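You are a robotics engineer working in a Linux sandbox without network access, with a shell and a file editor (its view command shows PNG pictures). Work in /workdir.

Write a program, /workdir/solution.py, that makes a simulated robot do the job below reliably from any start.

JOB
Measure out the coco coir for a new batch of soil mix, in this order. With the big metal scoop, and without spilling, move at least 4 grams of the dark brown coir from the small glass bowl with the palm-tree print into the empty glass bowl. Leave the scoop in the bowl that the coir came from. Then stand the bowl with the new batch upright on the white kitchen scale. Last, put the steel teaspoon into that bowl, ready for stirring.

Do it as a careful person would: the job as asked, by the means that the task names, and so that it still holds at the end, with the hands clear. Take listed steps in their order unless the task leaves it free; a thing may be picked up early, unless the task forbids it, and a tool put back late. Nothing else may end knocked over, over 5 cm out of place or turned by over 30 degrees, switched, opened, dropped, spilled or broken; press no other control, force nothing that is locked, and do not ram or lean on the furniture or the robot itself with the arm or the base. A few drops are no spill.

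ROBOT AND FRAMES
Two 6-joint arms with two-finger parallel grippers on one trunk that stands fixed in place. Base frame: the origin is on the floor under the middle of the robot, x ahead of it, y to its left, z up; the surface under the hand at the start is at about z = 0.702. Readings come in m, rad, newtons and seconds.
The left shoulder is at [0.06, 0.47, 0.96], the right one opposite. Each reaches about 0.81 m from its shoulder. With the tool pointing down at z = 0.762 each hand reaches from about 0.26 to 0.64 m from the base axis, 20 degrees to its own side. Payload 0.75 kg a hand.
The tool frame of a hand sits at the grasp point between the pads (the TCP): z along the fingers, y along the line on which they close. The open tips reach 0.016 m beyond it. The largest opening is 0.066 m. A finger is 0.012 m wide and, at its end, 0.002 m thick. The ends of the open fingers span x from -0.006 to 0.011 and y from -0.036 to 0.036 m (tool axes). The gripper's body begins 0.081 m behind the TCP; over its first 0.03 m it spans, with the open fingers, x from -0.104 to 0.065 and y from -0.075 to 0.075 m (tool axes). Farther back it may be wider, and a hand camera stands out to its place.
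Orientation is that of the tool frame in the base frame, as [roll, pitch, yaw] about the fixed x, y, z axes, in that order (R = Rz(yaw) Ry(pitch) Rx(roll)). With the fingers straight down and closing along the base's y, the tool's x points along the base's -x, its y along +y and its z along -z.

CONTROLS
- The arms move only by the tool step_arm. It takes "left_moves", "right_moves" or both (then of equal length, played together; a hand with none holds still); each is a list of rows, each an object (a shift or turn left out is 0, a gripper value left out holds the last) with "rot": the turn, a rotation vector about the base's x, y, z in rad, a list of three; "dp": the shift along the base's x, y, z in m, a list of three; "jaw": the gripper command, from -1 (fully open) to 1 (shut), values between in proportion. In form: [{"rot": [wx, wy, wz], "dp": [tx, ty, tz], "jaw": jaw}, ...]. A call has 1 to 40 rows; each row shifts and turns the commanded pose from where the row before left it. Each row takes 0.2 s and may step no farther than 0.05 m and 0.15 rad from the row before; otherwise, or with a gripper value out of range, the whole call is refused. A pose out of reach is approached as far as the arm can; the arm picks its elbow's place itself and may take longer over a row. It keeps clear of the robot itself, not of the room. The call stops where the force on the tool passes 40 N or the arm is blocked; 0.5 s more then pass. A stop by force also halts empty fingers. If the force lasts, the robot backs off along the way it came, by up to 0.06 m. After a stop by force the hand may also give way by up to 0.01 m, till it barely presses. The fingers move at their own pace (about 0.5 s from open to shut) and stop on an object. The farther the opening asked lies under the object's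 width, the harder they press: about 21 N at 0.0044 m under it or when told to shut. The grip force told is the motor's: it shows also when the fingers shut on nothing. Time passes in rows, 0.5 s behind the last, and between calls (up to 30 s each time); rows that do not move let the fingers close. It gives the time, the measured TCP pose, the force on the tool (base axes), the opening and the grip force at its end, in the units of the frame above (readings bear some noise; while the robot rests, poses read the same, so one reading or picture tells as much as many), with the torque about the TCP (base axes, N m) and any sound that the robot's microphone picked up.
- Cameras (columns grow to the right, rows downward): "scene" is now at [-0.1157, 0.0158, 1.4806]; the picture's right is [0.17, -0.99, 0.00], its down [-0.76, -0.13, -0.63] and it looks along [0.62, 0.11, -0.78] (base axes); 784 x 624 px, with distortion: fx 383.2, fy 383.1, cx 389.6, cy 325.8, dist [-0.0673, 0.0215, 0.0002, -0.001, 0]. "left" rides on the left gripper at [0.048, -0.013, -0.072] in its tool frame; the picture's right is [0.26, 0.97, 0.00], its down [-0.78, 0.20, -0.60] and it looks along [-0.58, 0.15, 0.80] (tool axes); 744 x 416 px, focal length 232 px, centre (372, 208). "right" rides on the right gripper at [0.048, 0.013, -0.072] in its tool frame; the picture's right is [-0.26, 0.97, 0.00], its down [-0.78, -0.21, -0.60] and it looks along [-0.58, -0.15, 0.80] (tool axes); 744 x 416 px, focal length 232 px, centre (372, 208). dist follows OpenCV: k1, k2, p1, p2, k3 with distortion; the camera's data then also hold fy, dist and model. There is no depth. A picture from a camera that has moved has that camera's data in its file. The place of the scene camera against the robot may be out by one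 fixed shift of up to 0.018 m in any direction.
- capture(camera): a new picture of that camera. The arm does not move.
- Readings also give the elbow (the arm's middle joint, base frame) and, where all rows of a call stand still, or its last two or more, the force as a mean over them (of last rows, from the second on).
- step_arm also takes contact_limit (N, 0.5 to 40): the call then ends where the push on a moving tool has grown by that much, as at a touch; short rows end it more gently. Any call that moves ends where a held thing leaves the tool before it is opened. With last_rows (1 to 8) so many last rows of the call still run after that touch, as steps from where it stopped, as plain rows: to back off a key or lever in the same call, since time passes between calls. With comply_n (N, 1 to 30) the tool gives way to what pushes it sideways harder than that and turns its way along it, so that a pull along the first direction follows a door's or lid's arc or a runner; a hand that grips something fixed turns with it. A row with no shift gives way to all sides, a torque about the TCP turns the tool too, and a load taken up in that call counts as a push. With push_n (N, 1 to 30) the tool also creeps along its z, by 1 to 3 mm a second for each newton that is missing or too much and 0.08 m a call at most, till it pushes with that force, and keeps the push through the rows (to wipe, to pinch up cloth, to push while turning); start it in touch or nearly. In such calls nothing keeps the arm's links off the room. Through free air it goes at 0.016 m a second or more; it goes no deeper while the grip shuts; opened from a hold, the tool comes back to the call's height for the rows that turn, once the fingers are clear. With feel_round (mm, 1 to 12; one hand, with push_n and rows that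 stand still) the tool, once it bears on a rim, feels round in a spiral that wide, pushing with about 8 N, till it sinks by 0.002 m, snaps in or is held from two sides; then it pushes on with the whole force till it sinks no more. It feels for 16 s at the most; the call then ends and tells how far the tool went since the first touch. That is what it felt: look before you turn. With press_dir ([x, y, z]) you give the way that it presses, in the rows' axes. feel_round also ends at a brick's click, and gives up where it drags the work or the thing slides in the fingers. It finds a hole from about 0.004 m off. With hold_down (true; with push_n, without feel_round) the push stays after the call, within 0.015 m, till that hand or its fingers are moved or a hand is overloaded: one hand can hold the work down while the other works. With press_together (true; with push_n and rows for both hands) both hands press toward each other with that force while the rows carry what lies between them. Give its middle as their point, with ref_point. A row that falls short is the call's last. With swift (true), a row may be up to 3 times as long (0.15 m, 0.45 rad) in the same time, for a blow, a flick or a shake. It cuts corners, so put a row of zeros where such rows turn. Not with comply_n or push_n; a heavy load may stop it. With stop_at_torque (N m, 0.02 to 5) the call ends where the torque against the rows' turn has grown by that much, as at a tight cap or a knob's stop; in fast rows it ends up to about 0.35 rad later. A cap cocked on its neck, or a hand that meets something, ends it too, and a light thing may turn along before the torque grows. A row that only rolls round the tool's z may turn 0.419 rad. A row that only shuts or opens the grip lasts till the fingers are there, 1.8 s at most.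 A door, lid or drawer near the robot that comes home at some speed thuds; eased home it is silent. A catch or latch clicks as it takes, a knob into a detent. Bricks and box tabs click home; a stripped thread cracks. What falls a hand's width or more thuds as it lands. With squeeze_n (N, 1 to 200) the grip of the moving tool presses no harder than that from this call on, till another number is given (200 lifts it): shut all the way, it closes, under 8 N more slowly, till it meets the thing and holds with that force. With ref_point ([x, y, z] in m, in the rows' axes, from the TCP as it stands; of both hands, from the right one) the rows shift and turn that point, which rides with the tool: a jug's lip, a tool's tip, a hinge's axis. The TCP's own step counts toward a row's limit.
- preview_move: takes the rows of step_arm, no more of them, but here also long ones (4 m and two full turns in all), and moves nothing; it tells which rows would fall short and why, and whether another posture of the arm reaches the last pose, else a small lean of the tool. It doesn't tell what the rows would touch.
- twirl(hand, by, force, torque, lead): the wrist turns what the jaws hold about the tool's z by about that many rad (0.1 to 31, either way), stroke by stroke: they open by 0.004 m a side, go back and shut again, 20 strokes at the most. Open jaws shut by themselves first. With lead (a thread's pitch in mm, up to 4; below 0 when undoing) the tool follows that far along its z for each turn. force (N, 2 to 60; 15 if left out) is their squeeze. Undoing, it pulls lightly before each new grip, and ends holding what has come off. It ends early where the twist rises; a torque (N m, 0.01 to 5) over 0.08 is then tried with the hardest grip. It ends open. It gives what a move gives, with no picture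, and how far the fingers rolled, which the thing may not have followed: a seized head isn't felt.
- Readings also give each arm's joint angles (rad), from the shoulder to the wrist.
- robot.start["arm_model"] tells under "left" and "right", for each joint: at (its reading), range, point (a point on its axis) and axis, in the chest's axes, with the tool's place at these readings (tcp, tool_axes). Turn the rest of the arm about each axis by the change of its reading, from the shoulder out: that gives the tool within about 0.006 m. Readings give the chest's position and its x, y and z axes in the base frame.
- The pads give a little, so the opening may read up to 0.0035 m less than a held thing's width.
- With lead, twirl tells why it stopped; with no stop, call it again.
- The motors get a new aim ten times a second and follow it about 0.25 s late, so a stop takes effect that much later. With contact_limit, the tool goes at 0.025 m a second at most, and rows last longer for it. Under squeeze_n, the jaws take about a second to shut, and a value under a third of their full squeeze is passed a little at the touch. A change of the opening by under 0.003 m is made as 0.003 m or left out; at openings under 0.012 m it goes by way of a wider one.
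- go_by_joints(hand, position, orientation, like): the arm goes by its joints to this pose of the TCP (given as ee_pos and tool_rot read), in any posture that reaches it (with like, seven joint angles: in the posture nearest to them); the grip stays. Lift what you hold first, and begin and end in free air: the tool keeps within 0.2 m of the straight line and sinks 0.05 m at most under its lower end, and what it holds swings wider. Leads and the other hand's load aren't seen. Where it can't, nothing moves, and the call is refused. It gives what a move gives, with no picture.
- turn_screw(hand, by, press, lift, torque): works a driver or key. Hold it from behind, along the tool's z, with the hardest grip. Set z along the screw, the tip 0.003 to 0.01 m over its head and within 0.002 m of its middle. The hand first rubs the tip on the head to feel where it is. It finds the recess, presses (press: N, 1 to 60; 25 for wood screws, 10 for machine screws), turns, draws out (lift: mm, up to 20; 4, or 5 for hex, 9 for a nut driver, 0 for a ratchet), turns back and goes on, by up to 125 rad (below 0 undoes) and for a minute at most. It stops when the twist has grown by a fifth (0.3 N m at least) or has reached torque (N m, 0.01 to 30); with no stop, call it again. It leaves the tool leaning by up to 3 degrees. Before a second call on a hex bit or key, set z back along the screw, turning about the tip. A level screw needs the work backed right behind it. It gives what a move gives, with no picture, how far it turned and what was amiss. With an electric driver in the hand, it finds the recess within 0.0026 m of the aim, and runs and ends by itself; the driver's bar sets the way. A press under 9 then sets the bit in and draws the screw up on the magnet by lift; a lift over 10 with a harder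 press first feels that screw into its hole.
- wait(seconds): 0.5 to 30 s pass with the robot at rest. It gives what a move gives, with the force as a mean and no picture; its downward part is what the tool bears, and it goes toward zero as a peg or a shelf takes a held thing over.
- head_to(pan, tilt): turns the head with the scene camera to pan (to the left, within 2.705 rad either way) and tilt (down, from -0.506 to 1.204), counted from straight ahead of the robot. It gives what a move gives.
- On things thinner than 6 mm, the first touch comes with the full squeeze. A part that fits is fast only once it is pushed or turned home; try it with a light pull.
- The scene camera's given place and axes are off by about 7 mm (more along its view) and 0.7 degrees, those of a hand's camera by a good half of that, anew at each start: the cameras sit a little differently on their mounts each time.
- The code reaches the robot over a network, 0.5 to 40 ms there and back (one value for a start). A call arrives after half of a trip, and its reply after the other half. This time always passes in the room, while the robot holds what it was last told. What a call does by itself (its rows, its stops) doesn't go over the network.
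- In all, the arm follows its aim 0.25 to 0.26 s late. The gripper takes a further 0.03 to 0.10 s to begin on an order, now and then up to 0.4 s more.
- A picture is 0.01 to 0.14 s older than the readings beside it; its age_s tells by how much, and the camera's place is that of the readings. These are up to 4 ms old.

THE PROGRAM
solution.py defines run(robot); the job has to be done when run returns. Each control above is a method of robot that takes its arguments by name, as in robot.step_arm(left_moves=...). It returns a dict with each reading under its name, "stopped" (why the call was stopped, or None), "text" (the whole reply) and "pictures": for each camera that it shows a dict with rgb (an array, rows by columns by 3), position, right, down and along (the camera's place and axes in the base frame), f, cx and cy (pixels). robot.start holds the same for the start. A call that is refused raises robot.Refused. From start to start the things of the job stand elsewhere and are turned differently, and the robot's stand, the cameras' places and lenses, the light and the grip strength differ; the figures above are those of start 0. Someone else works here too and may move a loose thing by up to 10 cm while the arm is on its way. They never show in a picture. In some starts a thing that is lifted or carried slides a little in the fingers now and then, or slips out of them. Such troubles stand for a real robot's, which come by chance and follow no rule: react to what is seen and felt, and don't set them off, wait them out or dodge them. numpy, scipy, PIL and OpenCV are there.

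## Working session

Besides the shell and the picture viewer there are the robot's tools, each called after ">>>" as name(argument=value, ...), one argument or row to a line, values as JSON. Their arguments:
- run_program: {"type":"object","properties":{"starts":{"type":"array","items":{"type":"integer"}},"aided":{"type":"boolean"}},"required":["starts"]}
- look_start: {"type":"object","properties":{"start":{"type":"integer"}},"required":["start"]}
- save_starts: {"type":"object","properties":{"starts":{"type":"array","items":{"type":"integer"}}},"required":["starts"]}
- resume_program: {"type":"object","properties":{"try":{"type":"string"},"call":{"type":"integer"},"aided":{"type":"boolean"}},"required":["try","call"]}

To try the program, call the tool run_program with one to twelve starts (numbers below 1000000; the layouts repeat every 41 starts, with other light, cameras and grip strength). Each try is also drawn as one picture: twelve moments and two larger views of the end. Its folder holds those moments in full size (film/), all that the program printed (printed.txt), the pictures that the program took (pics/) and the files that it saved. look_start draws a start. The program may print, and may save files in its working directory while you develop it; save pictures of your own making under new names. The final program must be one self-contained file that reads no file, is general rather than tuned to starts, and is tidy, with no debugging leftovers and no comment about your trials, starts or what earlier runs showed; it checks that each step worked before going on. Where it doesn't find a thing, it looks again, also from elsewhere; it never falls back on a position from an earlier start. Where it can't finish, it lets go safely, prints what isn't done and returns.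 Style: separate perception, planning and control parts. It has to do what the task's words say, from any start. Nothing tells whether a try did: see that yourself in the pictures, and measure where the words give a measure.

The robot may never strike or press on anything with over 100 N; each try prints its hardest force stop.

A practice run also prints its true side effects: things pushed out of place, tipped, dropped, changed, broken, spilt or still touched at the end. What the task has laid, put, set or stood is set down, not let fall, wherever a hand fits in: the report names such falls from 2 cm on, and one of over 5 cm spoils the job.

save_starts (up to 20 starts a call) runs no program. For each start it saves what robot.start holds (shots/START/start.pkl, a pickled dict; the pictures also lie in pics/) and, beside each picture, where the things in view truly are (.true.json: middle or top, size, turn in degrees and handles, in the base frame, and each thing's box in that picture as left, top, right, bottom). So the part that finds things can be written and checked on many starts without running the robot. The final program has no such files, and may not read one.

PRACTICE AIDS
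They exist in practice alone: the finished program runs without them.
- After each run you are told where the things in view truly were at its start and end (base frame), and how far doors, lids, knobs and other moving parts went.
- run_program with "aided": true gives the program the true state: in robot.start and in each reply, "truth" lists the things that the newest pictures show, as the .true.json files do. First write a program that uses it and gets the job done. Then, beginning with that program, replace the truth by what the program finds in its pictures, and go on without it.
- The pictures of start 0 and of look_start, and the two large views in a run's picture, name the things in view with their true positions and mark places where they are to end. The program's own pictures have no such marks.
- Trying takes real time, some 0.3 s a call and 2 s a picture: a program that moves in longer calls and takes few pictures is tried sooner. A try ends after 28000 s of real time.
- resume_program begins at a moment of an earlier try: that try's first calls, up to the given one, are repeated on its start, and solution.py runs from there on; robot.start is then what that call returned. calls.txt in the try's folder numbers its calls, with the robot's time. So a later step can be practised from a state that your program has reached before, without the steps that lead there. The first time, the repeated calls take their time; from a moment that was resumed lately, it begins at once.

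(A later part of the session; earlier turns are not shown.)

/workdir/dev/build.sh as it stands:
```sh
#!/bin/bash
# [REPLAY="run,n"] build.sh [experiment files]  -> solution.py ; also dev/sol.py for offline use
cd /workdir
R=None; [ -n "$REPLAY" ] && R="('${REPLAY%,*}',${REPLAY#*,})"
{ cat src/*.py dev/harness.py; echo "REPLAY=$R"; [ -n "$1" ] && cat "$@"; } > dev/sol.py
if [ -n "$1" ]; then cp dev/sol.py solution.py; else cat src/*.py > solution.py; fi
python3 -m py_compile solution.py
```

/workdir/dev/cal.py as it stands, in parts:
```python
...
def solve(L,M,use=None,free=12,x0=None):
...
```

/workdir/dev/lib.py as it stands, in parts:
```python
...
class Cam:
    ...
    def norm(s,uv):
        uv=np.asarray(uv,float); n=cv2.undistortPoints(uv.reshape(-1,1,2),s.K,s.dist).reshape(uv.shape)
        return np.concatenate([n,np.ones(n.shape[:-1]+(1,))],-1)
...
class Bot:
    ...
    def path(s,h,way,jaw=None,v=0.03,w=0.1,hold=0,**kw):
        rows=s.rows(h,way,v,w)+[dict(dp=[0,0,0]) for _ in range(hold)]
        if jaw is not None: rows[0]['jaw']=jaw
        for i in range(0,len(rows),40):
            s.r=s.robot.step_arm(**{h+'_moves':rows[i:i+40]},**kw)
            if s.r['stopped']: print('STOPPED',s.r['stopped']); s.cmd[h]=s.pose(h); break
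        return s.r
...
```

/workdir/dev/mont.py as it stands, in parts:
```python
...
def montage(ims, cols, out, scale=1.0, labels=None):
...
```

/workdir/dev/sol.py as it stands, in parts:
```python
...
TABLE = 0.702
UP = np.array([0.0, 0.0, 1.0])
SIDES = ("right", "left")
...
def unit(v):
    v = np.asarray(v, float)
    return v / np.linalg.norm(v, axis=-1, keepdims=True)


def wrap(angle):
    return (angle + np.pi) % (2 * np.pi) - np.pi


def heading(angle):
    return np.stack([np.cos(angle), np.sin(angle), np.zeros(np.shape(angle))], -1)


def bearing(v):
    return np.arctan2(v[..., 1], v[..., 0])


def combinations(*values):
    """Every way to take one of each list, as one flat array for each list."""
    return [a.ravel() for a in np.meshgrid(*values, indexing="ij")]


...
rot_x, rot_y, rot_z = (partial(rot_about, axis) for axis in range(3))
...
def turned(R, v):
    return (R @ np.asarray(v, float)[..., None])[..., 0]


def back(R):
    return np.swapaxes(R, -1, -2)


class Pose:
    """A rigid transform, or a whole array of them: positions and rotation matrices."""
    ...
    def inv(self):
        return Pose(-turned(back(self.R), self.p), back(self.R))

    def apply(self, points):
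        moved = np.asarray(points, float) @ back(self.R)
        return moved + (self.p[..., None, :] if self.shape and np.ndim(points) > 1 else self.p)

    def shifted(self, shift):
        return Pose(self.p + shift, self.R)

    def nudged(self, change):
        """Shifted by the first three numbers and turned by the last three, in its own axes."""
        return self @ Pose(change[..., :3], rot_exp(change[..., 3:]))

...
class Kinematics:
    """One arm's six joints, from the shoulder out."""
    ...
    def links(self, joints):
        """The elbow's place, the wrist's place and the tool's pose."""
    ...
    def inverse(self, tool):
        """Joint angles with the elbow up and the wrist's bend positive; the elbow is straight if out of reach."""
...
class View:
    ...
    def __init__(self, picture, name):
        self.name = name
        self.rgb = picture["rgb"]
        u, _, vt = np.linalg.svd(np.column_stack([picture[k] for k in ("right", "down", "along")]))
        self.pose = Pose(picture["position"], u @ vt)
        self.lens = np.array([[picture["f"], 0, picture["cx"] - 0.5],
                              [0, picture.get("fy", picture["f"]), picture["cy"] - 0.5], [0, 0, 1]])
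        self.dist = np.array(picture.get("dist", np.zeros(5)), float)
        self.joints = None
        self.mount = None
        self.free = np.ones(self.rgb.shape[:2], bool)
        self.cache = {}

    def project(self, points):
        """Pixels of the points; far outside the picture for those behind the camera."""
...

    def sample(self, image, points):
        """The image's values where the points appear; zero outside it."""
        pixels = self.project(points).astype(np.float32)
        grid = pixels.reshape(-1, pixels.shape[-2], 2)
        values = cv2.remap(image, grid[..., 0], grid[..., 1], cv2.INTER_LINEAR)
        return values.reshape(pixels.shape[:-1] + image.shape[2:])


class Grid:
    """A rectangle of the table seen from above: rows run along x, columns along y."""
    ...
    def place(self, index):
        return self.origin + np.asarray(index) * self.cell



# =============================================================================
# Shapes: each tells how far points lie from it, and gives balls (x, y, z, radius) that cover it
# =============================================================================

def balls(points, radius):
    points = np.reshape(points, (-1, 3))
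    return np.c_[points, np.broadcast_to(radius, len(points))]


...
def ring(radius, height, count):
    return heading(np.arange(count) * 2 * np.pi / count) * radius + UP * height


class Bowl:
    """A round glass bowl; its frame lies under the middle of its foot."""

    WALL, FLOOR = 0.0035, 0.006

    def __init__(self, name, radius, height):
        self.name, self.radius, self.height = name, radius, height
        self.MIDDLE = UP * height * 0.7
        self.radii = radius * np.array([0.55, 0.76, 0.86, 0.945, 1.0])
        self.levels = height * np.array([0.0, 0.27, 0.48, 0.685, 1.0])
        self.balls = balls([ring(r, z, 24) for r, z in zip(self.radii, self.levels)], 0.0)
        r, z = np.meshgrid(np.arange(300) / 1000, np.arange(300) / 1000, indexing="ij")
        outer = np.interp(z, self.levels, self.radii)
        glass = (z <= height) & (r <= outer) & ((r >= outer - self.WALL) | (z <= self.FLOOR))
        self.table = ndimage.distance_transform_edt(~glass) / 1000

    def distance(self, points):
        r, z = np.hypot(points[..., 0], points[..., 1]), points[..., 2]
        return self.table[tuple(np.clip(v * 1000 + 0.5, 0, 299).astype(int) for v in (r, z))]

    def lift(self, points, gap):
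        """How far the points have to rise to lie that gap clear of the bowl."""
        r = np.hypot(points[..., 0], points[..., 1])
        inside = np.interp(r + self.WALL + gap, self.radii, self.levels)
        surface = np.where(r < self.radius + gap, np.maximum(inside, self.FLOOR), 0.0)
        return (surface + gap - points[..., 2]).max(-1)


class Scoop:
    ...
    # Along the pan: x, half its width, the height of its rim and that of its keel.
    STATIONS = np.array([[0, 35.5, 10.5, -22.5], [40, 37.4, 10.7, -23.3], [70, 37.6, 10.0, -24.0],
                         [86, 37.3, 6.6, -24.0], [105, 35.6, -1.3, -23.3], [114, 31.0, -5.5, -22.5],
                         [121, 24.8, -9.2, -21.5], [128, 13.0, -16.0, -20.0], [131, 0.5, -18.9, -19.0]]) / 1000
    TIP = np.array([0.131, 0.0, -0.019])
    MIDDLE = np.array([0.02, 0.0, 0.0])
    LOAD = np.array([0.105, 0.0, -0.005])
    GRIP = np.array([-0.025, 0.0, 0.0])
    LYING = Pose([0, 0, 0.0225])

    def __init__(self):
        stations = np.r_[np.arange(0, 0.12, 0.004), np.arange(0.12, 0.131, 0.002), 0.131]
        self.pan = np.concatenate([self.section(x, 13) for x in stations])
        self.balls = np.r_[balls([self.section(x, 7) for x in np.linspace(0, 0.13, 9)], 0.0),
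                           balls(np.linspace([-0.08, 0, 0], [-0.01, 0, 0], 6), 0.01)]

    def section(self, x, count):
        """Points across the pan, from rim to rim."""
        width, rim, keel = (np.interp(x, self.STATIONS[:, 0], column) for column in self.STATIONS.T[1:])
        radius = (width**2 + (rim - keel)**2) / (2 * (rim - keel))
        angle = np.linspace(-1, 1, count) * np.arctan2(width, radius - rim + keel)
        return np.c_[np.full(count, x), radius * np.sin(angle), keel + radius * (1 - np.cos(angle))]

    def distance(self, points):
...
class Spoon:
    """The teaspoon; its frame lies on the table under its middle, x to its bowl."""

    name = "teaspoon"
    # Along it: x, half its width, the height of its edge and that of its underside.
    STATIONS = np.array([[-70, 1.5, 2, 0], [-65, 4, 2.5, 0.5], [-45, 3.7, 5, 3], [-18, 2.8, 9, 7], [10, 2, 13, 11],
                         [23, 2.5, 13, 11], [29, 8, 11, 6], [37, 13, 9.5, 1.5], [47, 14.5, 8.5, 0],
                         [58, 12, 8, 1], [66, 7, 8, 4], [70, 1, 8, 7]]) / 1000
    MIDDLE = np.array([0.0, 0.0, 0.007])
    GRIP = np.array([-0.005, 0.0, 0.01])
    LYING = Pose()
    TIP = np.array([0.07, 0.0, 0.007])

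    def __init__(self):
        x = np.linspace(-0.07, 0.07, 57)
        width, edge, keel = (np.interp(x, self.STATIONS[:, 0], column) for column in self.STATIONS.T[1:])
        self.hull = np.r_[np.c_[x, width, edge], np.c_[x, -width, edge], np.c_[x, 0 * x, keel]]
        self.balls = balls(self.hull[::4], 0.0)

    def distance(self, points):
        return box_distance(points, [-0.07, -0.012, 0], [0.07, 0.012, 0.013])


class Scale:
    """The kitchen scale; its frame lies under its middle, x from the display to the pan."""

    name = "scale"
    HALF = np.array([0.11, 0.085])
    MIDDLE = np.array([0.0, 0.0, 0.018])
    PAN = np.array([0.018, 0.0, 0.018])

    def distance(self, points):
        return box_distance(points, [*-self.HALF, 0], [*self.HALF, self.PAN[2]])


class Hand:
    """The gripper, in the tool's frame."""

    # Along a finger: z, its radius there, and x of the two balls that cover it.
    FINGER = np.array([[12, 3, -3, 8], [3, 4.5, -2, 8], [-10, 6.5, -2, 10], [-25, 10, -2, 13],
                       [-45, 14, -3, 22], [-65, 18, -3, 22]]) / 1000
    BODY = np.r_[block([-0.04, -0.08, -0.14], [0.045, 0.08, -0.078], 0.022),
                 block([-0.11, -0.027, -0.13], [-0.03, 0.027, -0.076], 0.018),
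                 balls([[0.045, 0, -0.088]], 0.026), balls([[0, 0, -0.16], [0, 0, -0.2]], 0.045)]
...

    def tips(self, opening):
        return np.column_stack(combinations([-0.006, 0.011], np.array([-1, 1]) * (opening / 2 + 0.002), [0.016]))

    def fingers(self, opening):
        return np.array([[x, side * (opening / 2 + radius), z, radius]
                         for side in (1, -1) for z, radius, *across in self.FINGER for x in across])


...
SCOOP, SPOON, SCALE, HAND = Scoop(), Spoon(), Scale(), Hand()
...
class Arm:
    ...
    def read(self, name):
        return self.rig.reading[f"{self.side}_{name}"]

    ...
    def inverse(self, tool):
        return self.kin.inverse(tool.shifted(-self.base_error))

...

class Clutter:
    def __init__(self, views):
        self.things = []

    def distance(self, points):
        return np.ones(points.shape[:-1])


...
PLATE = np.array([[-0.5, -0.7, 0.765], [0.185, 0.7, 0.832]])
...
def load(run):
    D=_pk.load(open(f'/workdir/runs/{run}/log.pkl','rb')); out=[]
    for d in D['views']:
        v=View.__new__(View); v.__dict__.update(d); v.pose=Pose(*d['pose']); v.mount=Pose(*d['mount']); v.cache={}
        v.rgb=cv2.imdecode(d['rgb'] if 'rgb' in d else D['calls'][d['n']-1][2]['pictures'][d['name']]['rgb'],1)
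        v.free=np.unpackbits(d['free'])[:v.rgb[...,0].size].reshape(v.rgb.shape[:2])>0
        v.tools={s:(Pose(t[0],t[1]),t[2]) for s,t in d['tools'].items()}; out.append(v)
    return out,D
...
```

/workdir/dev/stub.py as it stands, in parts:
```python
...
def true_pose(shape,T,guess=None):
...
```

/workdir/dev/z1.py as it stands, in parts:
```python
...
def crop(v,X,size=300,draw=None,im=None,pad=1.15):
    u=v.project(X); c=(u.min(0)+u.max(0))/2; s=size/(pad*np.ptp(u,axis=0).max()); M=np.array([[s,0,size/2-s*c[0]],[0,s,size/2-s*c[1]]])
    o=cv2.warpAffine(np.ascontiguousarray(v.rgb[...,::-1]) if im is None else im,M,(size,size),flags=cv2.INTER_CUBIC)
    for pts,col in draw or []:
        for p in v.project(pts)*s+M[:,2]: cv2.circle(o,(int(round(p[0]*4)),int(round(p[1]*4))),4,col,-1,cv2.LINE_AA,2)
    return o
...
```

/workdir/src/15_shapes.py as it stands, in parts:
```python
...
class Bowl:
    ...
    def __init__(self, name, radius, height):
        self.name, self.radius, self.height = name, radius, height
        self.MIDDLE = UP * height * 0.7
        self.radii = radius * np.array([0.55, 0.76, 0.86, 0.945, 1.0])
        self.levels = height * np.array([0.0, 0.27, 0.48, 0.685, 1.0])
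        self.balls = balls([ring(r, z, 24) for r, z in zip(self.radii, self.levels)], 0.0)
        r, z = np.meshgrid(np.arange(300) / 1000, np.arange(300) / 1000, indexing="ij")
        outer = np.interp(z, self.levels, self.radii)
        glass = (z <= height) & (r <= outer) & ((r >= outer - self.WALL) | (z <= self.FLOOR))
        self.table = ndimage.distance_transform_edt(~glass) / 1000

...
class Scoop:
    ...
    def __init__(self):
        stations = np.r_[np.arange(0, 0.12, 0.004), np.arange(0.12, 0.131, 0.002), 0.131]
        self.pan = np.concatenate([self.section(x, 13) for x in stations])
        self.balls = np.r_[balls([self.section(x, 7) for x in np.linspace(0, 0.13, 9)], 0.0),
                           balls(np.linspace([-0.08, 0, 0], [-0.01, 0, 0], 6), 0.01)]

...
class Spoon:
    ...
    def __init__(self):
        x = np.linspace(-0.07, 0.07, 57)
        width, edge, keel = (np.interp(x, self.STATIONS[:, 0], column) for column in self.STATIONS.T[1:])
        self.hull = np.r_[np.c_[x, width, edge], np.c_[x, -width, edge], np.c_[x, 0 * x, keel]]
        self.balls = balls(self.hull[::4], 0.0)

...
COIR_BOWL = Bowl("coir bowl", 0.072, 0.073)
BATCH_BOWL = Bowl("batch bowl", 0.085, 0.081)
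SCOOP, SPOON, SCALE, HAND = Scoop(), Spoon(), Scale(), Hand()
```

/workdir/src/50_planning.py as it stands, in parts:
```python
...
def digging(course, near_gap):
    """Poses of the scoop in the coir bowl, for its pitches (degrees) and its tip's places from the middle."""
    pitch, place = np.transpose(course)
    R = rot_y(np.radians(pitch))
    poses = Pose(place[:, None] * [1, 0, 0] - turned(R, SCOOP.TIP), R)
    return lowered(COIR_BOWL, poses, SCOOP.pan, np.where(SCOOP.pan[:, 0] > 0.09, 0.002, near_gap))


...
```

View /workdir/view/m1.png

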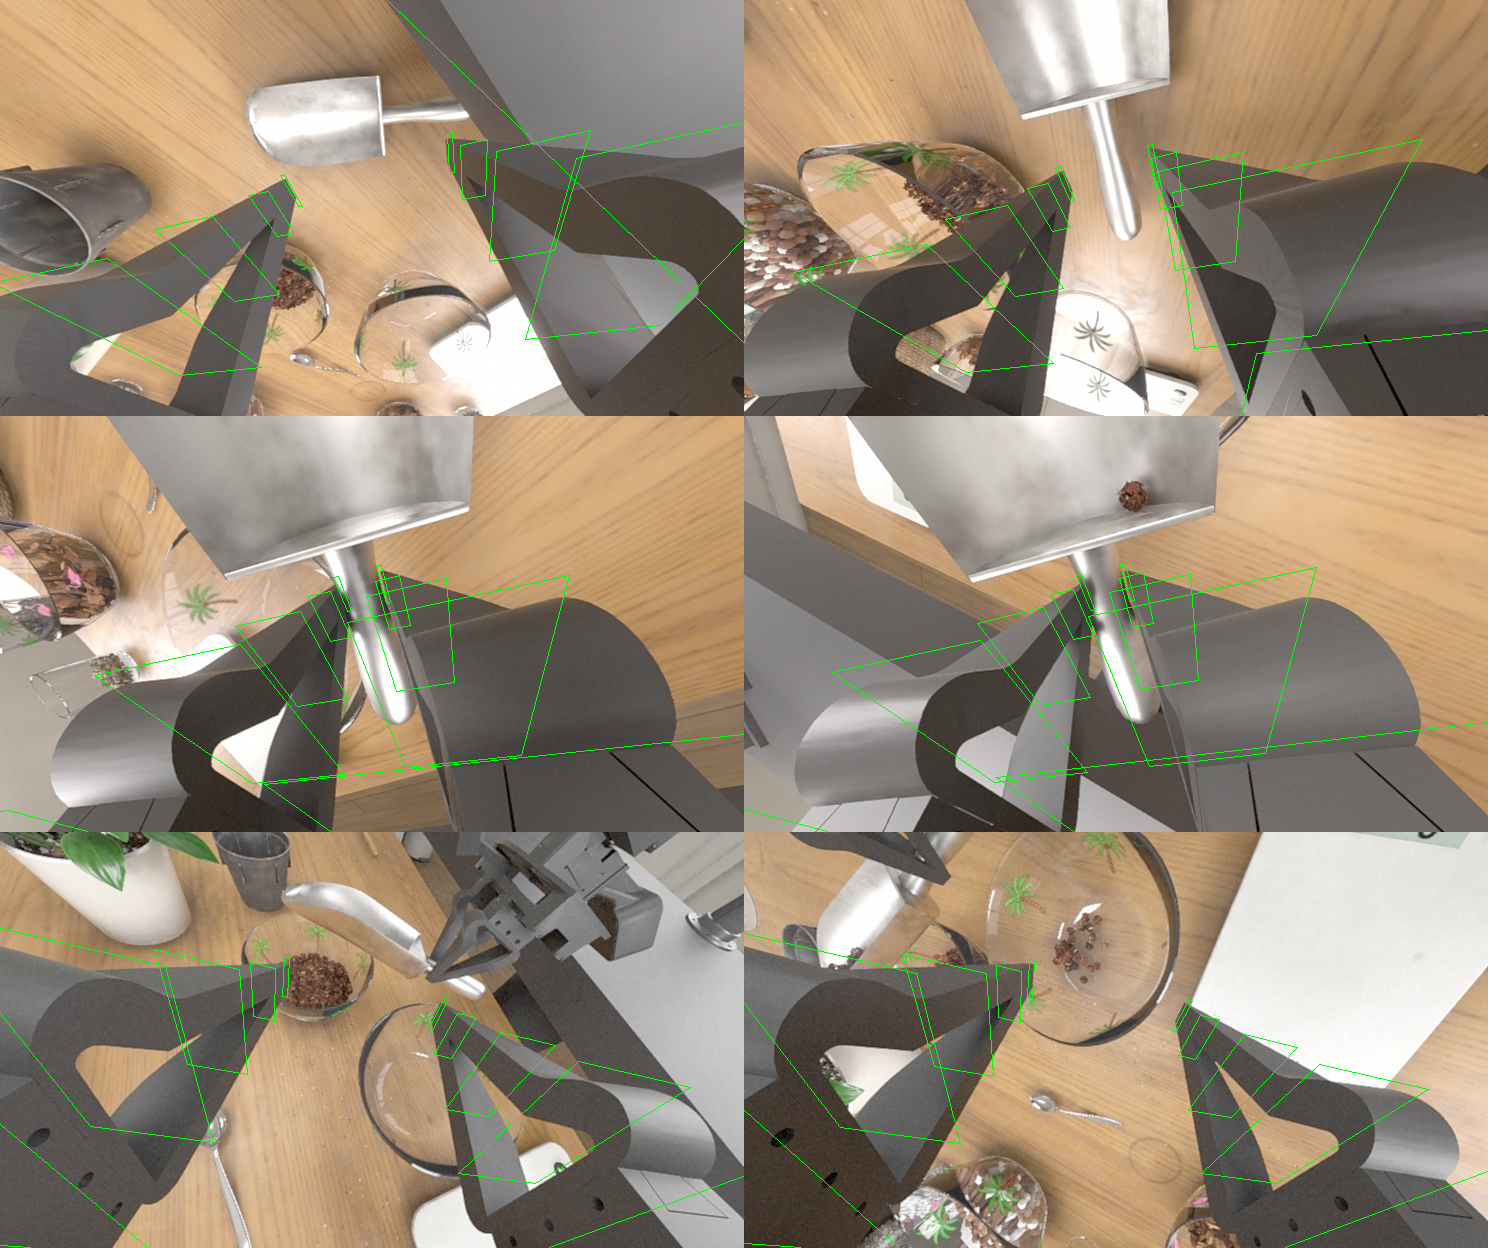

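```bash
cd /workdir; export OMP_NUM_THREADS=1 OPENBLAS_NUM_THREADS=1; cat > src/40_perception.py <<'E'


# =============================================================================
# Perception: finding things by their outlines
# =============================================================================

WORK_AREA = (0.12, 0.8, -0.62, 0.56)
CELL, LEVEL, DIRECTIONS = 0.002, 0.008, 16
SOFT_EDGE = {"grey": 0.05, "dark": 0.06}


def channel(view, name):
    """One quality of each pixel, as a log ratio, so that exposure and colour cast only add a constant."""
    if name not in view.cache:
        red, green, blue = cv2.split(np.log(cv2.GaussianBlur(view.rgb.astype(np.float32), (0, 0), 0.6) + 12))
        view.cache.update(grey=blue - red, dark=-(red + green) / 2, green=green - red)
    return view.cache[name]


def slopes(image):
    return np.dstack([cv2.Sobel(image, cv2.CV_32F, *axis, scale=0.125) for axis in ((1, 0), (0, 1))])


def free_at(view, points):
    return view.sample(view.free, points) > 0.99


class EdgeStack:
    """How well the views agree on edges in level planes over a part of the table, for each direction."""

    def __init__(self, shape, views, grid):
        self.shape, self.views, self.grid, self.planes = shape, views, grid, {}

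    def plane(self, level):
        if level not in self.planes:
            points = self.grid.points(TABLE + level * LEVEL)
            total, count = np.zeros((DIRECTIONS,) + points.shape[:2], np.float32), 0.7
            for view in self.views:
                seen = cv2.erode(free_at(view, points).astype(np.float32), np.ones((3, 3)))
                seen *= np.minimum(0.45 / np.linalg.norm(points - view.pose.p, axis=-1), 1).astype(np.float32)
                slope = slopes(cv2.GaussianBlur(view.sample(channel(view, self.shape.CUE), points), (0, 0), 0.7))
                size = np.linalg.norm(slope, axis=-1) + 1e-6
                way, strength = slope / size[..., None], seen * size / (size + SOFT_EDGE[self.shape.CUE])
                for k, (x, y, _) in enumerate(heading(np.arange(DIRECTIONS) * 2 * np.pi / DIRECTIONS).tolist()):
                    match = way[..., 1] * x + way[..., 0] * y
                    match = (match if self.shape.CUE == "dark" else np.maximum(match, 0))**2
                    total[k] += cv2.dilate(strength * match * match, np.ones((3, 3)))
                count = count + seen
            self.planes[level] = (total - total.mean(0)) / count
        return self.planes[level]

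    def best(self, stance):
        """A map of how well the outline fits, for a thing that stands like this over each cell."""
        points, tangents, inward = outline_from(self.shape, stance, stance.p + UP)
        across = np.cross(UP, tangents)
        across *= np.sign((across * inward).sum(1, keepdims=True))
        direction = np.round(bearing(across) / (2 * np.pi) * DIRECTIONS).astype(int) % DIRECTIONS
        steps = np.round(np.c_[points[:, :2] / CELL, (points[:, 2] - TABLE) / LEVEL]).astype(int)
        rim = int(self.shape.REACH / CELL)
        rows, columns = np.array(self.grid.x.shape) - 2 * rim
        fit = np.zeros((rows, columns), np.float32)
        for (i, j, level), k in zip(steps[::2], direction[::2]):
            fit += self.plane(level)[k, rim + i:rim + i + rows, rim + j:rim + j + columns]
        return fit / len(steps[::2]), rim


def outline_from(shape, pose, eye):
    points, tangents, inward = shape.outline(pose.inv().apply(eye))
    return pose.apply(points), tangents @ pose.R.T, inward @ pose.R.T


def candidates(shape, views, area, stances, count):
    """The poses within the area at which the thing's outline fits best."""
    margin = shape.REACH * np.array([-1, 1, -1, 1])
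    stack = EdgeStack(shape, views, Grid(*(area + margin), CELL))
    best = which = None
    for k in range(stances.shape[0]):
        fit, rim = stack.best(stances[k])
        if best is None:
            best, which = fit, np.zeros(fit.shape, int)
        which[fit > best] = k
        best = np.maximum(best, fit)
    peaks = np.argwhere(best == cv2.dilate(best, np.ones((11, 11))))
    peaks = peaks[np.argsort(-best[tuple(peaks.T)])[:count]]
    return [stances[which[i, j]].shifted([*stack.grid.place([i + rim, j + rim]), 0]) for i, j in peaks]


def edge_matches(shape, pose, view, reach):
    """For the outline's points in view: the points, and what is known of the nearest edge across each.

    That is: how many pixels a shift of the point moves it toward the edge, how many pixels off the edge lies,
    how clear it is, and how many pixels a metre spans there.
    """
    points, tangents, inward = outline_from(shape, pose, view.pose.p)
    seen = free_at(view, points)
    points, tangents, inward = points[seen], tangents[seen], inward[seen]
    if len(points) < 4:
        return None
    pixels = view.project(points)
    gain = np.stack([(view.project(points + 1e-4 * axis) - pixels) / 1e-4 for axis in np.eye(3)], -1)
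    normal = unit(turned(gain, tangents)[:, ::-1] * [1, -1] + 1e-9)
    normal *= np.where((normal * turned(gain, inward)).sum(1, keepdims=True) < 0, -1, 1)
    pull = turned(back(gain), normal)
    zoom = np.linalg.norm(pull, axis=1)
    span = np.clip(reach * zoom, 1.5, 40)
    offsets = span[:, None] * np.linspace(-1.2, 1.2, 2 * int(min(3 * span.max(), 40)) + 1)
    line = (pixels[:, None] + offsets[..., None] * normal[:, None]).astype(np.float32)
    clarity = np.zeros(offsets.shape)
    for name, weight in shape.EDGES.items():
        if ("slopes", name) not in view.cache:
            view.cache["slopes", name] = slopes(channel(view, name)) * (cv2.erode(view.free, np.ones((3, 3))) > 0)[..., None]
        slope = cv2.remap(view.cache["slopes", name], line[..., 0], line[..., 1], cv2.INTER_LINEAR)
        size, rise = np.linalg.norm(slope, axis=-1) + 1e-6, (slope * normal[:, None]).sum(-1)
        rise = np.maximum(rise, 0) if name == shape.CUE else np.abs(rise)
        crest = rise >= ndimage.maximum_filter1d(rise, 3, axis=1, mode="constant", cval=np.inf)
        clarity = np.maximum(clarity, weight * crest * (rise / size)**6 * size / (size + SOFT_EDGE[name]))
    rows, best = np.arange(len(points)), (clarity * np.exp(-0.5 * (offsets / span[:, None])**2)).argmax(1)
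    return points, pull, offsets[rows, best], clarity[rows, best], zoom


def refine(shape, start, views, spread, pivot=None, reach=0.008):
    """Fit the outline to the edges in all views. Returns the pose and the evidence for it.

    The spread tells how far the pose may change: along, across and up, then in roll, pitch and yaw about the pivot.
    Each camera may be a little off its place as well, by its own slack.
    """
    frame = Pose(start.p if pivot is None else pivot, rot_z(bearing(start.R[:, 0])))
    spread = np.r_[spread, np.repeat([view.slack for view in views], 3)]
    x = np.zeros(len(spread))
    for reach in np.r_[np.geomspace(reach, 0.002, 6), 0.002, 0.0015]:
        pose = frame.nudged(x[:6]) @ frame.inv() @ start
        normal, pull_sum, evidence = np.diag(spread**-2.0), -x / spread**2, []
        for k, view in enumerate(views):
            own = slice(6 + 3 * k, 9 + 3 * k)
            matches = edge_matches(shape, pose.shifted(x[own]), view, reach)
            if matches is None:
                continue
            points, pull, offset, clarity, zoom = matches
            noise = 0.6 + 0.0006 * zoom
            weight = 0.25 * clarity / noise**2 / (1 + (offset / np.maximum(0.5 * reach * zoom, noise))**2)
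            slope = np.zeros((len(points), len(x)))
            slope[:, :6] = np.c_[pull @ frame.R, np.cross(points - frame.p, pull) @ frame.R]
            slope[:, own] = pull
            normal += (slope.T * weight) @ slope
            pull_sum += slope.T @ (weight * offset)
            evidence.append(clarity * np.exp(-0.5 * (offset / noise)**2))
        x += np.linalg.solve(normal, pull_sum)
    return frame.nudged(x[:6]) @ frame.inv() @ start, np.concatenate(evidence + [[]])
E
python3 - <<'E'
s=open('/workdir/src/15_shapes.py').read()
def rep(a,b):
    global s
    assert s.count(a)==1,(a,s.count(a)); s=s.replace(a,b)
rep('''# Shapes: each tells how far points lie from it, and gives balls (x, y, z, radius) that cover it
''','''# Shapes
#
# Each tells how far points lie from it, gives balls (x, y, z, radius) that cover it, and its outline
# as an eye sees it: points, their tangents, and the side on which the picture shows more of its CUE.
''')
rep('''class Bowl:
''','''def contour(corners, count):
    """Points at even steps along a line that has the thing on its left, with tangents and inward directions."""
    length = np.r_[0, np.cumsum(np.linalg.norm(np.diff(corners, axis=0), axis=1))]
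    ends = np.column_stack([np.interp(np.linspace(0, length[-1], count + 1), length, c) for c in np.transpose(corners)])
    tangents = unit(np.diff(ends, axis=0))
    return np.array([(ends[1:] + ends[:-1]) / 2, tangents, np.cross(UP, tangents)])


def edge_line(stations):
    """The upper edge of a utensil, from its rear end round its tip and back."""
    return np.r_[stations[:, :3] * [1, -1, 1], stations[::-1, :3]]


class Bowl:
''')
rep('''    WALL, FLOOR = 0.0035, 0.006
''','''    WALL, FLOOR, REACH = 0.0035, 0.006, 0.09
    CUE, EDGES = "dark", {"dark": 1.0}
''')
rep('''    def lift(self, points, gap):''','''    def outline(self, eye):
        """The rim; the glass under it looks dark."""
        outward = ring(1.0, 0.0, 96)
        wall = -UP - 0.18 * outward
        facing = (np.cross(np.cross(UP, outward), wall) * (eye - UP * self.height - self.radius * outward)).sum(1) < 0
        points = outward * (self.radius - np.where(facing, 0.003, 0.0))[:, None] + UP * self.height
        return points, np.cross(UP, outward), wall

    def lift(self, points, gap):''')
rep('''    LYING = Pose([0, 0, 0.0225])
''','''    # Along the handle: x and its radius.
    HANDLE = np.array([[-89, 0], [-87.5, 5], [-84, 8], [-78, 9.8], [-66, 10.5], [-50, 9.3], [-35, 7.9], [-20, 7.5],
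                       [-5, 8]]) / 1000
    LYING = Pose([0, 0, 0.0225])
    REACH, CUE, EDGES = 0.14, "grey", {"grey": 1.0, "dark": 0.6}
''')
rep('''                           balls(np.linspace([-0.08, 0, 0], [-0.01, 0, 0], 6), 0.01)]
''','''                           balls(np.linspace([-0.08, 0, 0], [-0.01, 0, 0], 6), 0.01)]
        rim = edge_line(self.STATIONS)
        self.rim = np.concatenate([contour(rim, 72), contour(rim[[-1, 0]], 18)], 1)
        self.handle = contour(edge_line(np.c_[self.HANDLE[::-1] * [1, -1], 0 * self.HANDLE[:, 0]]), 40)

    def outline(self, eye):
        """The pan's rim, and the handle's sides as they face the eye."""
        return np.concatenate([self.rim, self.handle @ rot_x(np.arctan2(-eye[1], eye[2])).T], 1)
''')
rep('''    TIP = np.array([0.07, 0.0, 0.007])
''','''    TIP = np.array([0.07, 0.0, 0.007])
    REACH, CUE, EDGES = 0.08, "grey", {"grey": 1.0}
''')
rep('''        self.balls = balls(self.hull[::4], 0.0)
''','''        self.balls = balls(self.hull[::4], 0.0)
        self.edge = contour(edge_line(self.STATIONS), 90)

    def outline(self, eye):
        return self.edge
''')
rep('''    PAN = np.array([0.018, 0.0, 0.018])
''','''    PAN = np.array([0.018, 0.0, 0.018])
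    REACH, CUE, EDGES = 0.145, "grey", {"grey": 1.0}

    def __init__(self):
        turn = np.radians(np.r_[0:91:30, 90:181:30, 180:271:30, 270:361:30])
        middles = np.repeat([[1, 1], [-1, 1], [-1, -1], [1, -1]], 4, 0) * (self.HALF - 0.016)
        corners = np.c_[middles, np.full(16, 0.017)] + 0.016 * heading(turn)
        self.edge = contour(np.r_[corners, corners[:1]], 100)

    def outline(self, eye):
        """The upper edge; the lower one where the side faces the eye."""
        points, tangents, inward = self.edge
        return points - 0.013 * np.outer(((eye - points) * inward).sum(1) < 0, UP), tangents, inward
''')
rep('''    def tips(self, opening):''','''    def wedges(self, opening):
        """Corners whose hull covers each finger as the hand's own camera sees it."""
        corners = np.array([[x, y + opening / 2, z] for z, front, rear, thick in
                            [(0.017, 0.012, -0.007, 0.004), (-0.025, 0.022, -0.013, 0.017), (-0.064, 0.015, -0.02, 0.08)]
                            for x in (front, rear) for y in (-0.0005, thick)])
        return corners, corners * [1, -1, 1]

    def tips(self, opening):''')
open('/workdir/src/15_shapes.py','w').write(s)

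s=open('/workdir/src/10_geometry.py').read()
rep('''        self.free = np.ones(self.rgb.shape[:2], bool)
''','''        self.free = np.ones(self.rgb.shape[:2], np.float32)
        self.slack = 0.002
''')
rep('''    def sample(self, image, points):''','''    def blind(self, hulls, cover, plate):
        """Mark what the robot hides: the hulls of sets of points, a cover of balls, and the base plate."""
        height, width = self.free.shape
        pixels = np.stack(np.meshgrid(np.arange(1.5, width, 4), np.arange(1.5, height, 4)), -1)
        rays, middles = self.rays(pixels) @ self.pose.R.T, cover[:, :3] - self.pose.p
        grazing = (middles**2).sum(1) - cover[:, 3]**2
        hit = (rays @ middles.T > np.sqrt(np.where(grazing > 0, grazing, np.inf))).any(1)
        for z in plate[:, 2]:
            reach = (z - self.pose.p[2]) / rays[:, 2]
            hit |= (reach > 0) & (self.pose.p[0] + reach * rays[:, 0] < plate[1, 0] + 0.004)
        hidden = cv2.resize(hit.reshape(pixels.shape[:2]).astype(np.uint8), (width, height), interpolation=cv2.INTER_NEAREST)
        for hull in hulls:
            cv2.fillConvexPoly(hidden, cv2.convexHull(self.project(hull).astype(np.int32)), 1)
        self.free = 1 - cv2.dilate(hidden, np.ones((5, 5))).astype(np.float32)

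    def sample(self, image, points):''')
open('/workdir/src/10_geometry.py','w').write(s)
E
cat > dev/pl.py <<'E'
# perception lab: logged views with geometric masks
import sys,glob,time; sys.path.insert(0,'/workdir/dev')
from sol import *; import sol; from mont import montage; from z1 import crop
def views(run):
    V,D=load(run); kin={s:Kinematics(s,D['start']) for s in SIDES}
    for v in V:
        if not hasattr(v,'slack'):
            v.slack=0.002; v.free=np.ones(v.rgb.shape[:2],np.float32); cover=[];hulls=[]
            for s,(T,o) in v.tools.items():
                e,w,_=kin[s].links(kin[s].inverse(T)); cover+=[balls(np.linspace(kin[s].shoulder,e,8),0.045),balls(np.linspace(e,w,10),0.038)]
                if s==v.name: hulls=[T.apply(c) for c in HAND.wedges(o)]
                else: b=np.r_[HAND.fingers(o),HAND.BODY]; cover.append(balls(T.apply(b[:,:3]),b[:,3]))
            v.blind(hulls,np.concatenate(cover),PLATE)
        v.free=v.free.astype(np.float32)
    return V,D
def overlay(v,sh,T,size=300,pad=1.3):
    X=outline_from(sh,T,v.pose.p)[0]; s=free_at(v,X)
    return crop(v,X[s] if s.sum()>10 else X,size,[(X[s],(255,0,0)),(X[~s],(0,0,255))],pad=pad)
E
sed -i 's/^class Clutter:/class Clutter:/' dev/stub.py; dev/build.sh dev/stub.py dev/trace.py; cat > /tmp/m.py <<'E'
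import sys; sys.path.insert(0,'/workdir/dev')
from pl import *
V,D=views('017_start34'); ims=[]
for k in (17,25,28,27,35,11,26,16,36):
    v=V[k]; im=v.rgb[...,::-1].copy(); im[...,1][v.free<0.5]+=np.minimum(70,255-im[...,1][v.free<0.5]); ims.append(im[-416:] if v.name!='scene' else im[130:546,20:764])
montage(ims,3,'/workdir/view/m1.png',0.7)
E
python3 /tmp/m.py
```

```text
(no output)
```

View /workdir/view/m1.png

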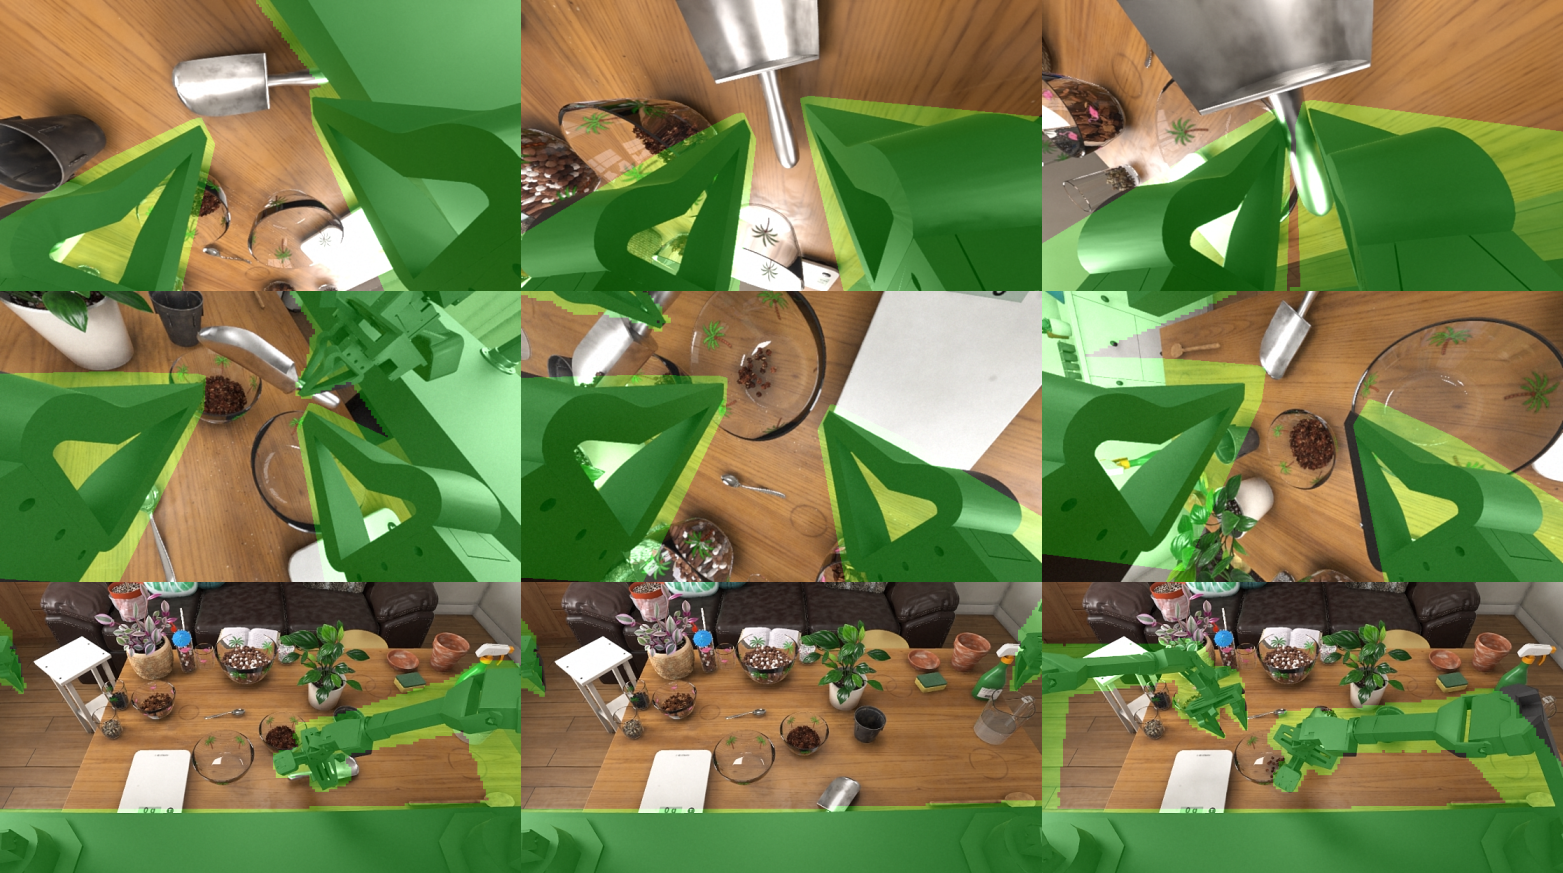

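```bash
cd /workdir; export OMP_NUM_THREADS=1 OPENBLAS_NUM_THREADS=1; sed -i 's/if s==v.name: hulls=\[T.apply(c) for c in HAND.wedges(o)\]/if s==v.name: hulls=[(v.pose@v.mount.inv()).apply(c) for c in HAND.wedges(o+(0.012 if o<0.02 else 0))]/' dev/pl.py
cat >> src/40_perception.py <<'E'


def resting(shape, height, yaws, pitches=(0,), rolls=(0,)):
    """Poses over the origin, turned by these angles (degrees), with the lowest point at that height over the table."""
    yaw, pitch, roll = (np.radians(angle) for angle in combinations(yaws, pitches, rolls))
    poses = Pose(R=rot_z(yaw) @ rot_y(pitch) @ rot_x(roll))
    return poses.shifted((TABLE + height - poses.apply(shape.hull)[..., 2].min(-1))[:, None] * UP)


# How each thing may lie on the table, and how it may rest on or in another thing.
ON_TABLE = {SCOOP: resting(SCOOP, 0, range(0, 360, 4), rolls=(-25, 0, 25)), SPOON: resting(SPOON, 0, range(0, 360, 3)),
            SCALE: resting(SCALE, 0, range(0, 180, 2)), COIR_BOWL: resting(COIR_BOWL, 0, [0]),
            BATCH_BOWL: resting(BATCH_BOWL, 0, [0])}
RAISED = {SCOOP: resting(SCOOP, 0.008, range(0, 360, 6), (32, 42), (-25, 0, 25)),
          SPOON: resting(SPOON, 0.025, range(0, 360, 5), (20, 28, 36)), BATCH_BOWL: resting(BATCH_BOWL, 0.018, [0])}
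E
python3 - <<'E'
s=open('/workdir/src/15_shapes.py').read()
def rep(a,b):
    global s
    assert s.count(a)==1,(a,s.count(a)); s=s.replace(a,b)
s=s.replace("self.pan = np","self.hull = np")
rep("""        self.balls = balls([ring(r, z, 24) for r, z in zip(self.radii, self.levels)], 0.0)
""","""        self.hull = np.concatenate([ring(r, z, 24) for r, z in zip(self.radii, self.levels)])
        self.balls = balls(self.hull, 0.0)
""")
rep("""        self.edge = contour(np.r_[corners, corners[:1]], 100)
""","""        self.edge = contour(np.r_[corners, corners[:1]], 100)
        self.hull = np.r_[corners, corners * [1, 1, 0]]
""")
open('/workdir/src/15_shapes.py','w').write(s)
E
sed -i 's/SCOOP\.pan/SCOOP.hull/g' src/50_planning.py
dev/build.sh dev/stub.py dev/trace.py; cat > dev/p1.py <<'E'
from pl import *
FLAT={SCOOP:[.02,.02,.0015,.4,.03,.2],SPOON:[.02,.02,.001,.02,.01,.2],SCALE:[.02,.02,.001,.005,.005,.1],COIR_BOWL:[.02,.02,.001,.005,.005,1e-5],BATCH_BOWL:[.02,.02,.001,.005,.005,1e-5]}
for run in sys.argv[1:]:
    V,D=views(run); V=V[:17]; print(run)
    for sh in (SCALE,BATCH_BOWL,COIR_BOWL,SCOOP,SPOON):
        t0=time.time(); C=candidates(sh,V,np.array(WORK_AREA),ON_TABLE[sh],5); t1=time.time()
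        T=true_pose(sh,V[-1].truth); msg=''
        for c in C:
            p,e=refine(sh,c,V,FLAT[sh]); d=(p.apply(sh.MIDDLE)-T.apply(sh.MIDDLE))*1000
            msg+=(f" [{d[0]:.0f} {d[1]:.0f} {d[2]:.0f} y{np.degrees(wrap(bearing(p.R[:,0])-bearing(T.R[:,0]))):.0f}]" if np.abs(d).max()<25 else ' -')+f" {e.mean():.2f}/{len(e)}"
        print(f"  {sh.name[:6]:6s} {t1-t0:.1f}s {time.time()-t1:.1f}s",msg)
E
cd dev; python3 p1.py 017_start34 017_start29
```

```text
017_start34
  scale  1.2s 0.3s  [9 -4 1 y-1] 0.54/802 - 0.23/749 [-15 21 0 y89] 0.25/720 - 0.25/918 - 0.26/655
  batch  0.7s 0.4s  [8 -5 -2 y-0] 0.47/852 - 0.11/1063 - 0.08/1047 - 0.08/1018 - 0.09/939
  coir b 0.7s 0.3s  [6 -6 -1 y-0] 0.38/1078 - 0.31/638 - 0.16/833 - 0.17/896 - 0.12/857
  scoop  6.7s 0.3s  [4 -5 2 y-1] 0.60/718 - 0.20/983 - 0.24/597 - 0.12/825 - 0.12/761
  teaspo 2.5s 0.2s  [8 -7 -0 y2] 0.47/1080 - 0.20/492 - 0.19/431 - 0.22/1056 - 0.20/406
017_start29
  scale  1.3s 0.3s  [8 -2 1 y-1] 0.61/890 - 0.26/944 - 0.30/860 [-16 24 1 y89] 0.26/885 - 0.30/927
  batch  0.8s 0.4s  [5 -3 -1 y-0] 0.50/948 - 0.09/1037 - 0.08/756 - 0.10/873 - 0.03/855
  coir b 0.7s 0.3s  [3 -4 -1 y-0] 0.41/1043 - 0.34/855 - 0.20/902 - 0.09/759 - 0.09/672
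  scoop  6.6s 0.4s  [1 -1 2 y-0] 0.58/931 - 0.27/1011 [-22 -8 2 y19] 0.24/856 - 0.14/1089 - 0.15/1130
  teaspo 2.6s 0.2s  [5 -4 0 y2] 0.45/1095 - 0.16/733 - 0.16/750 - 0.23/585 - 0.23/597
```

```bash
cd /workdir/dev; export OMP_NUM_THREADS=1 OPENBLAS_NUM_THREADS=1; (python3 p1.py 013_start8 014_start0 015_start{16,34,40,1,14} > /tmp/a.txt & python3 p1.py 015_start{28,22,7} 017_start{40,1,22,7} > /tmp/b.txt; wait); cat /tmp/a.txt /tmp/b.txt | sed 's/[0-9.]*s [0-9.]*s//; s/\/[0-9]*//g' | awk '{printf "%s%s", $0, (NR%6==0?"\n":(NR%6==3?"\n          ":" |"))}' | tr -s ' ' | sed 's/ - / /g'
```

```text
013_start8 | scale [0 0 1 y0] 0.60 [-24 -24 1 y90] 0.26 0.24 0.21 0.32 | batch [-0 0 -1 y0] 0.51 0.09 0.09 0.08 0.04
 coir b [-0 1 -1 y-0] 0.39 0.35 0.17 0.16 0.12 | scoop [1 -1 1 y-0] 0.57 0.26 0.10 0.18 0.11 | teaspo [-0 1 -0 y1] 0.50 0.21 0.29 0.24 0.28
014_start0 | scale [6 -1 1 y-1] 0.57 0.24 0.27 0.24 0.28 | batch [4 -2 -1 y-0] 0.49 0.13 0.08 0.12 0.11
 coir b [2 -4 -1 y0] 0.41 0.33 0.17 0.18 0.11 | scoop [-1 -1 2 y-1] 0.58 0.20 0.19 0.22 0.26 | teaspo [4 -5 0 y-1] 0.43 0.22 0.20 0.17 0.13
015_start16 | scale [-1 0 1 y0] 0.62 0.25 0.29 [25 -25 1 y90] 0.30 0.25 | batch [-1 -0 -2 y0] 0.46 0.06 0.03 0.08 0.12
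 coir b [0 -0 -1 y-0] 0.34 0.30 0.12 0.16 0.18 | scoop [-0 -2 3 y1] 0.59 0.22 0.22 0.11 0.14 | teaspo [-1 0 -0 y2] 0.46 0.20 0.20 0.10 0.24
015_start34 | scale [9 -5 1 y-1] 0.54 [-15 21 0 y89] 0.25 0.23 0.24 0.26 | batch [7 -5 -2 y-0] 0.48 0.10 0.08 0.08 0.09
 coir b [6 -7 -1 y0] 0.38 0.30 0.16 0.16 0.12 | scoop [4 -5 2 y-1] 0.60 0.20 0.24 0.12 0.12 | teaspo [8 -7 -0 y2] 0.47 0.20 0.19 0.19 0.22
015_start40 | scale [2 2 1 y0] 0.61 0.38 0.37 [-22 -24 1 y90] 0.29 0.20 | batch [3 2 -1 y0] 0.52 0.09 0.11 0.12 0.10
 coir b [4 2 -0 y-0] 0.41 0.37 0.16 0.10 0.08 | scoop [5 -0 3 y1] 0.63 0.25 0.16 0.10 0.19 | teaspo [4 3 0 y-0] 0.45 0.21 0.24 0.22 0.19
015_start1 | scale [-7 -5 2 y-1] 0.58 0.27 0.23 0.30 [19 21 1 y89] 0.25 | batch [-8 -6 -1 y-0] 0.43 0.06 0.08 0.10 0.08
 coir b [-10 -6 -1 y0] 0.32 0.29 0.14 0.14 0.07 | scoop [-12 -6 2 y0] 0.57 0.20 0.14 0.13 0.13 | teaspo [-9 -7 0 y-2] 0.30 0.16 0.13 0.18 0.18
015_start14 | scale [-5 -4 2 y-0] 0.61 0.24 0.28 0.24 [21 21 0 y90] 0.26 | batch [-5 -4 -1 y-0] 0.45 0.03 0.05 0.04 0.04
 coir b [-4 -4 -1 y0] 0.34 0.29 0.15 0.17 0.04 | scoop [-8 -3 2 y1] 0.54 0.31 0.37 0.28 0.31 | teaspo [-5 -3 -0 y3] 0.41 0.17 0.17 0.24 0.14
015_start28 | scale [3 -1 2 y0] 0.58 0.28 [-23 24 1 y90] 0.23 0.22 0.29 | batch [3 -1 -1 y-0] 0.46 0.09 0.07 0.13 0.04
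 coir b [4 -1 -1 y-0] 0.35 0.30 0.12 0.15 0.05 | scoop [3 -3 3 y1] 0.58 0.24 0.11 0.13 0.14 | teaspo [4 -0 0 y1] 0.43 0.18 0.18 0.15 0.14
015_start22 | scale [0 3 0 y0] 0.55 0.27 [-25 -22 0 y90] 0.23 0.28 0.24 | batch [1 3 -1 y-0] 0.47 0.10 0.08 0.05 0.11
 coir b [2 3 -1 y-0] 0.38 0.31 0.16 0.17 0.10 | scoop [0 3 3 y0] 0.55 0.22 0.27 0.22 0.14 | teaspo [-1 3 -0 y-1] 0.49 0.24 0.23 0.16 0.20
015_start7 | scale [1 1 2 y0] 0.56 0.24 [-24 -24 2 y90] 0.28 0.26 0.27 | batch [1 1 -1 y0] 0.47 0.10 0.08 0.07 0.10
 coir b [1 1 -2 y-0] 0.34 0.30 0.16 0.06 0.11 | scoop [-0 2 2 y0] 0.51 0.24 0.28 0.13 0.13 | teaspo [2 1 0 y1] 0.40 0.21 0.14 0.21 0.14
017_start40 | scale [2 1 0 y0] 0.60 [-22 -24 1 y90] 0.29 0.20 0.34 0.27 | batch [3 2 -1 y0] 0.50 0.09 0.11 0.09 0.04
 coir b [4 2 -1 y-0] 0.41 0.37 0.15 0.10 0.02 | scoop [5 0 2 y0] 0.64 0.25 0.15 0.10 0.10 | teaspo [3 3 0 y-0] 0.44 0.19 0.24 0.23 0.19
017_start1 | scale [-6 -4 2 y-0] 0.58 0.27 0.23 0.30 [20 21 1 y89] 0.25 | batch [-8 -5 -1 y-0] 0.43 0.06 0.10 0.07 0.08
 coir b [-10 -6 -1 y0] 0.32 0.29 0.13 0.13 0.06 | scoop [-12 -6 2 y0] 0.56 0.25 0.14 0.13 0.12 | teaspo [-8 -7 0 y-2] 0.31 0.14 0.13 0.18 0.18
017_start22 | scale [0 3 1 y0] 0.54 0.27 [-25 -22 0 y90] 0.24 0.24 0.23 | batch [1 3 -1 y-0] 0.47 0.10 0.08 0.05 0.12
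 coir b [2 3 -1 y-0] 0.38 0.31 0.16 0.16 0.28 | scoop [0 3 3 y0] 0.55 0.23 0.20 0.14 0.21 | teaspo [-1 3 0 y-1] 0.48 0.24 0.16 0.18 0.19
017_start7 | scale [1 1 2 y0] 0.56 0.25 [-24 -24 2 y90] 0.28 0.26 0.27 | batch [1 1 -1 y-0] 0.47 0.09 0.08 0.10 0.08
 coir b [1 1 -2 y-0] 0.35 0.30 0.16 0.06 0.28 | scoop [-1 2 2 y0] 0.51 0.26 0.14 0.23 0.15 | teaspo [2 1 -0 y0] 0.40 0.14 0.18 0.11 0.18
```

```bash
cd /workdir/dev; export OMP_NUM_THREADS=1 OPENBLAS_NUM_THREADS=1; cat > p2.py <<'E'
from pl import *
FLAT={SCOOP:[.02,.02,.0015,.4,.03,.2],SPOON:[.02,.02,.001,.02,.01,.2],SCALE:[.02,.02,.001,.005,.005,.1],COIR_BOWL:[.02,.02,.001,.005,.005,1e-5],BATCH_BOWL:[.02,.02,.001,.005,.005,1e-5]}
V,D=views('017_start34'); ims=[]
p=refine(SCOOP,true_pose(SCOOP,V[17].truth),V[17:20],FLAT[SCOOP])[0]; ims+=[overlay(V[k],SCOOP,p,400,1.15) for k in (17,18)]
V[25].slack=0.0003
p=refine(SCOOP,true_pose(SCOOP,V[22].truth)@Pose(R=rot_x(0.3)),V[22:27],FLAT[SCOOP],reach=0.012)[0]; ims+=[overlay(V[k],SCOOP,p,400,1.15) for k in (22,25)]; print(p.p,Rotation.from_matrix(p.R).as_euler('xyz',degrees=True))
for sh,ks in ((SPOON,(35,6)),(SCALE,(3,14)),(BATCH_BOWL,(35,6)),(COIR_BOWL,(27,4))):
    p=refine(sh,true_pose(sh,V[16].truth),V[:17]+[V[ks[0]]],FLAT[sh],reach=0.012)[0]; ims+=[overlay(V[k],sh,p,400,1.15) for k in ks]
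montage(ims,4,'/workdir/view/m1.png',1)
E
python3 p2.py
```

```text
[ 0.35  -0.167  0.727] [ 10.887   0.914 -76.952]
```

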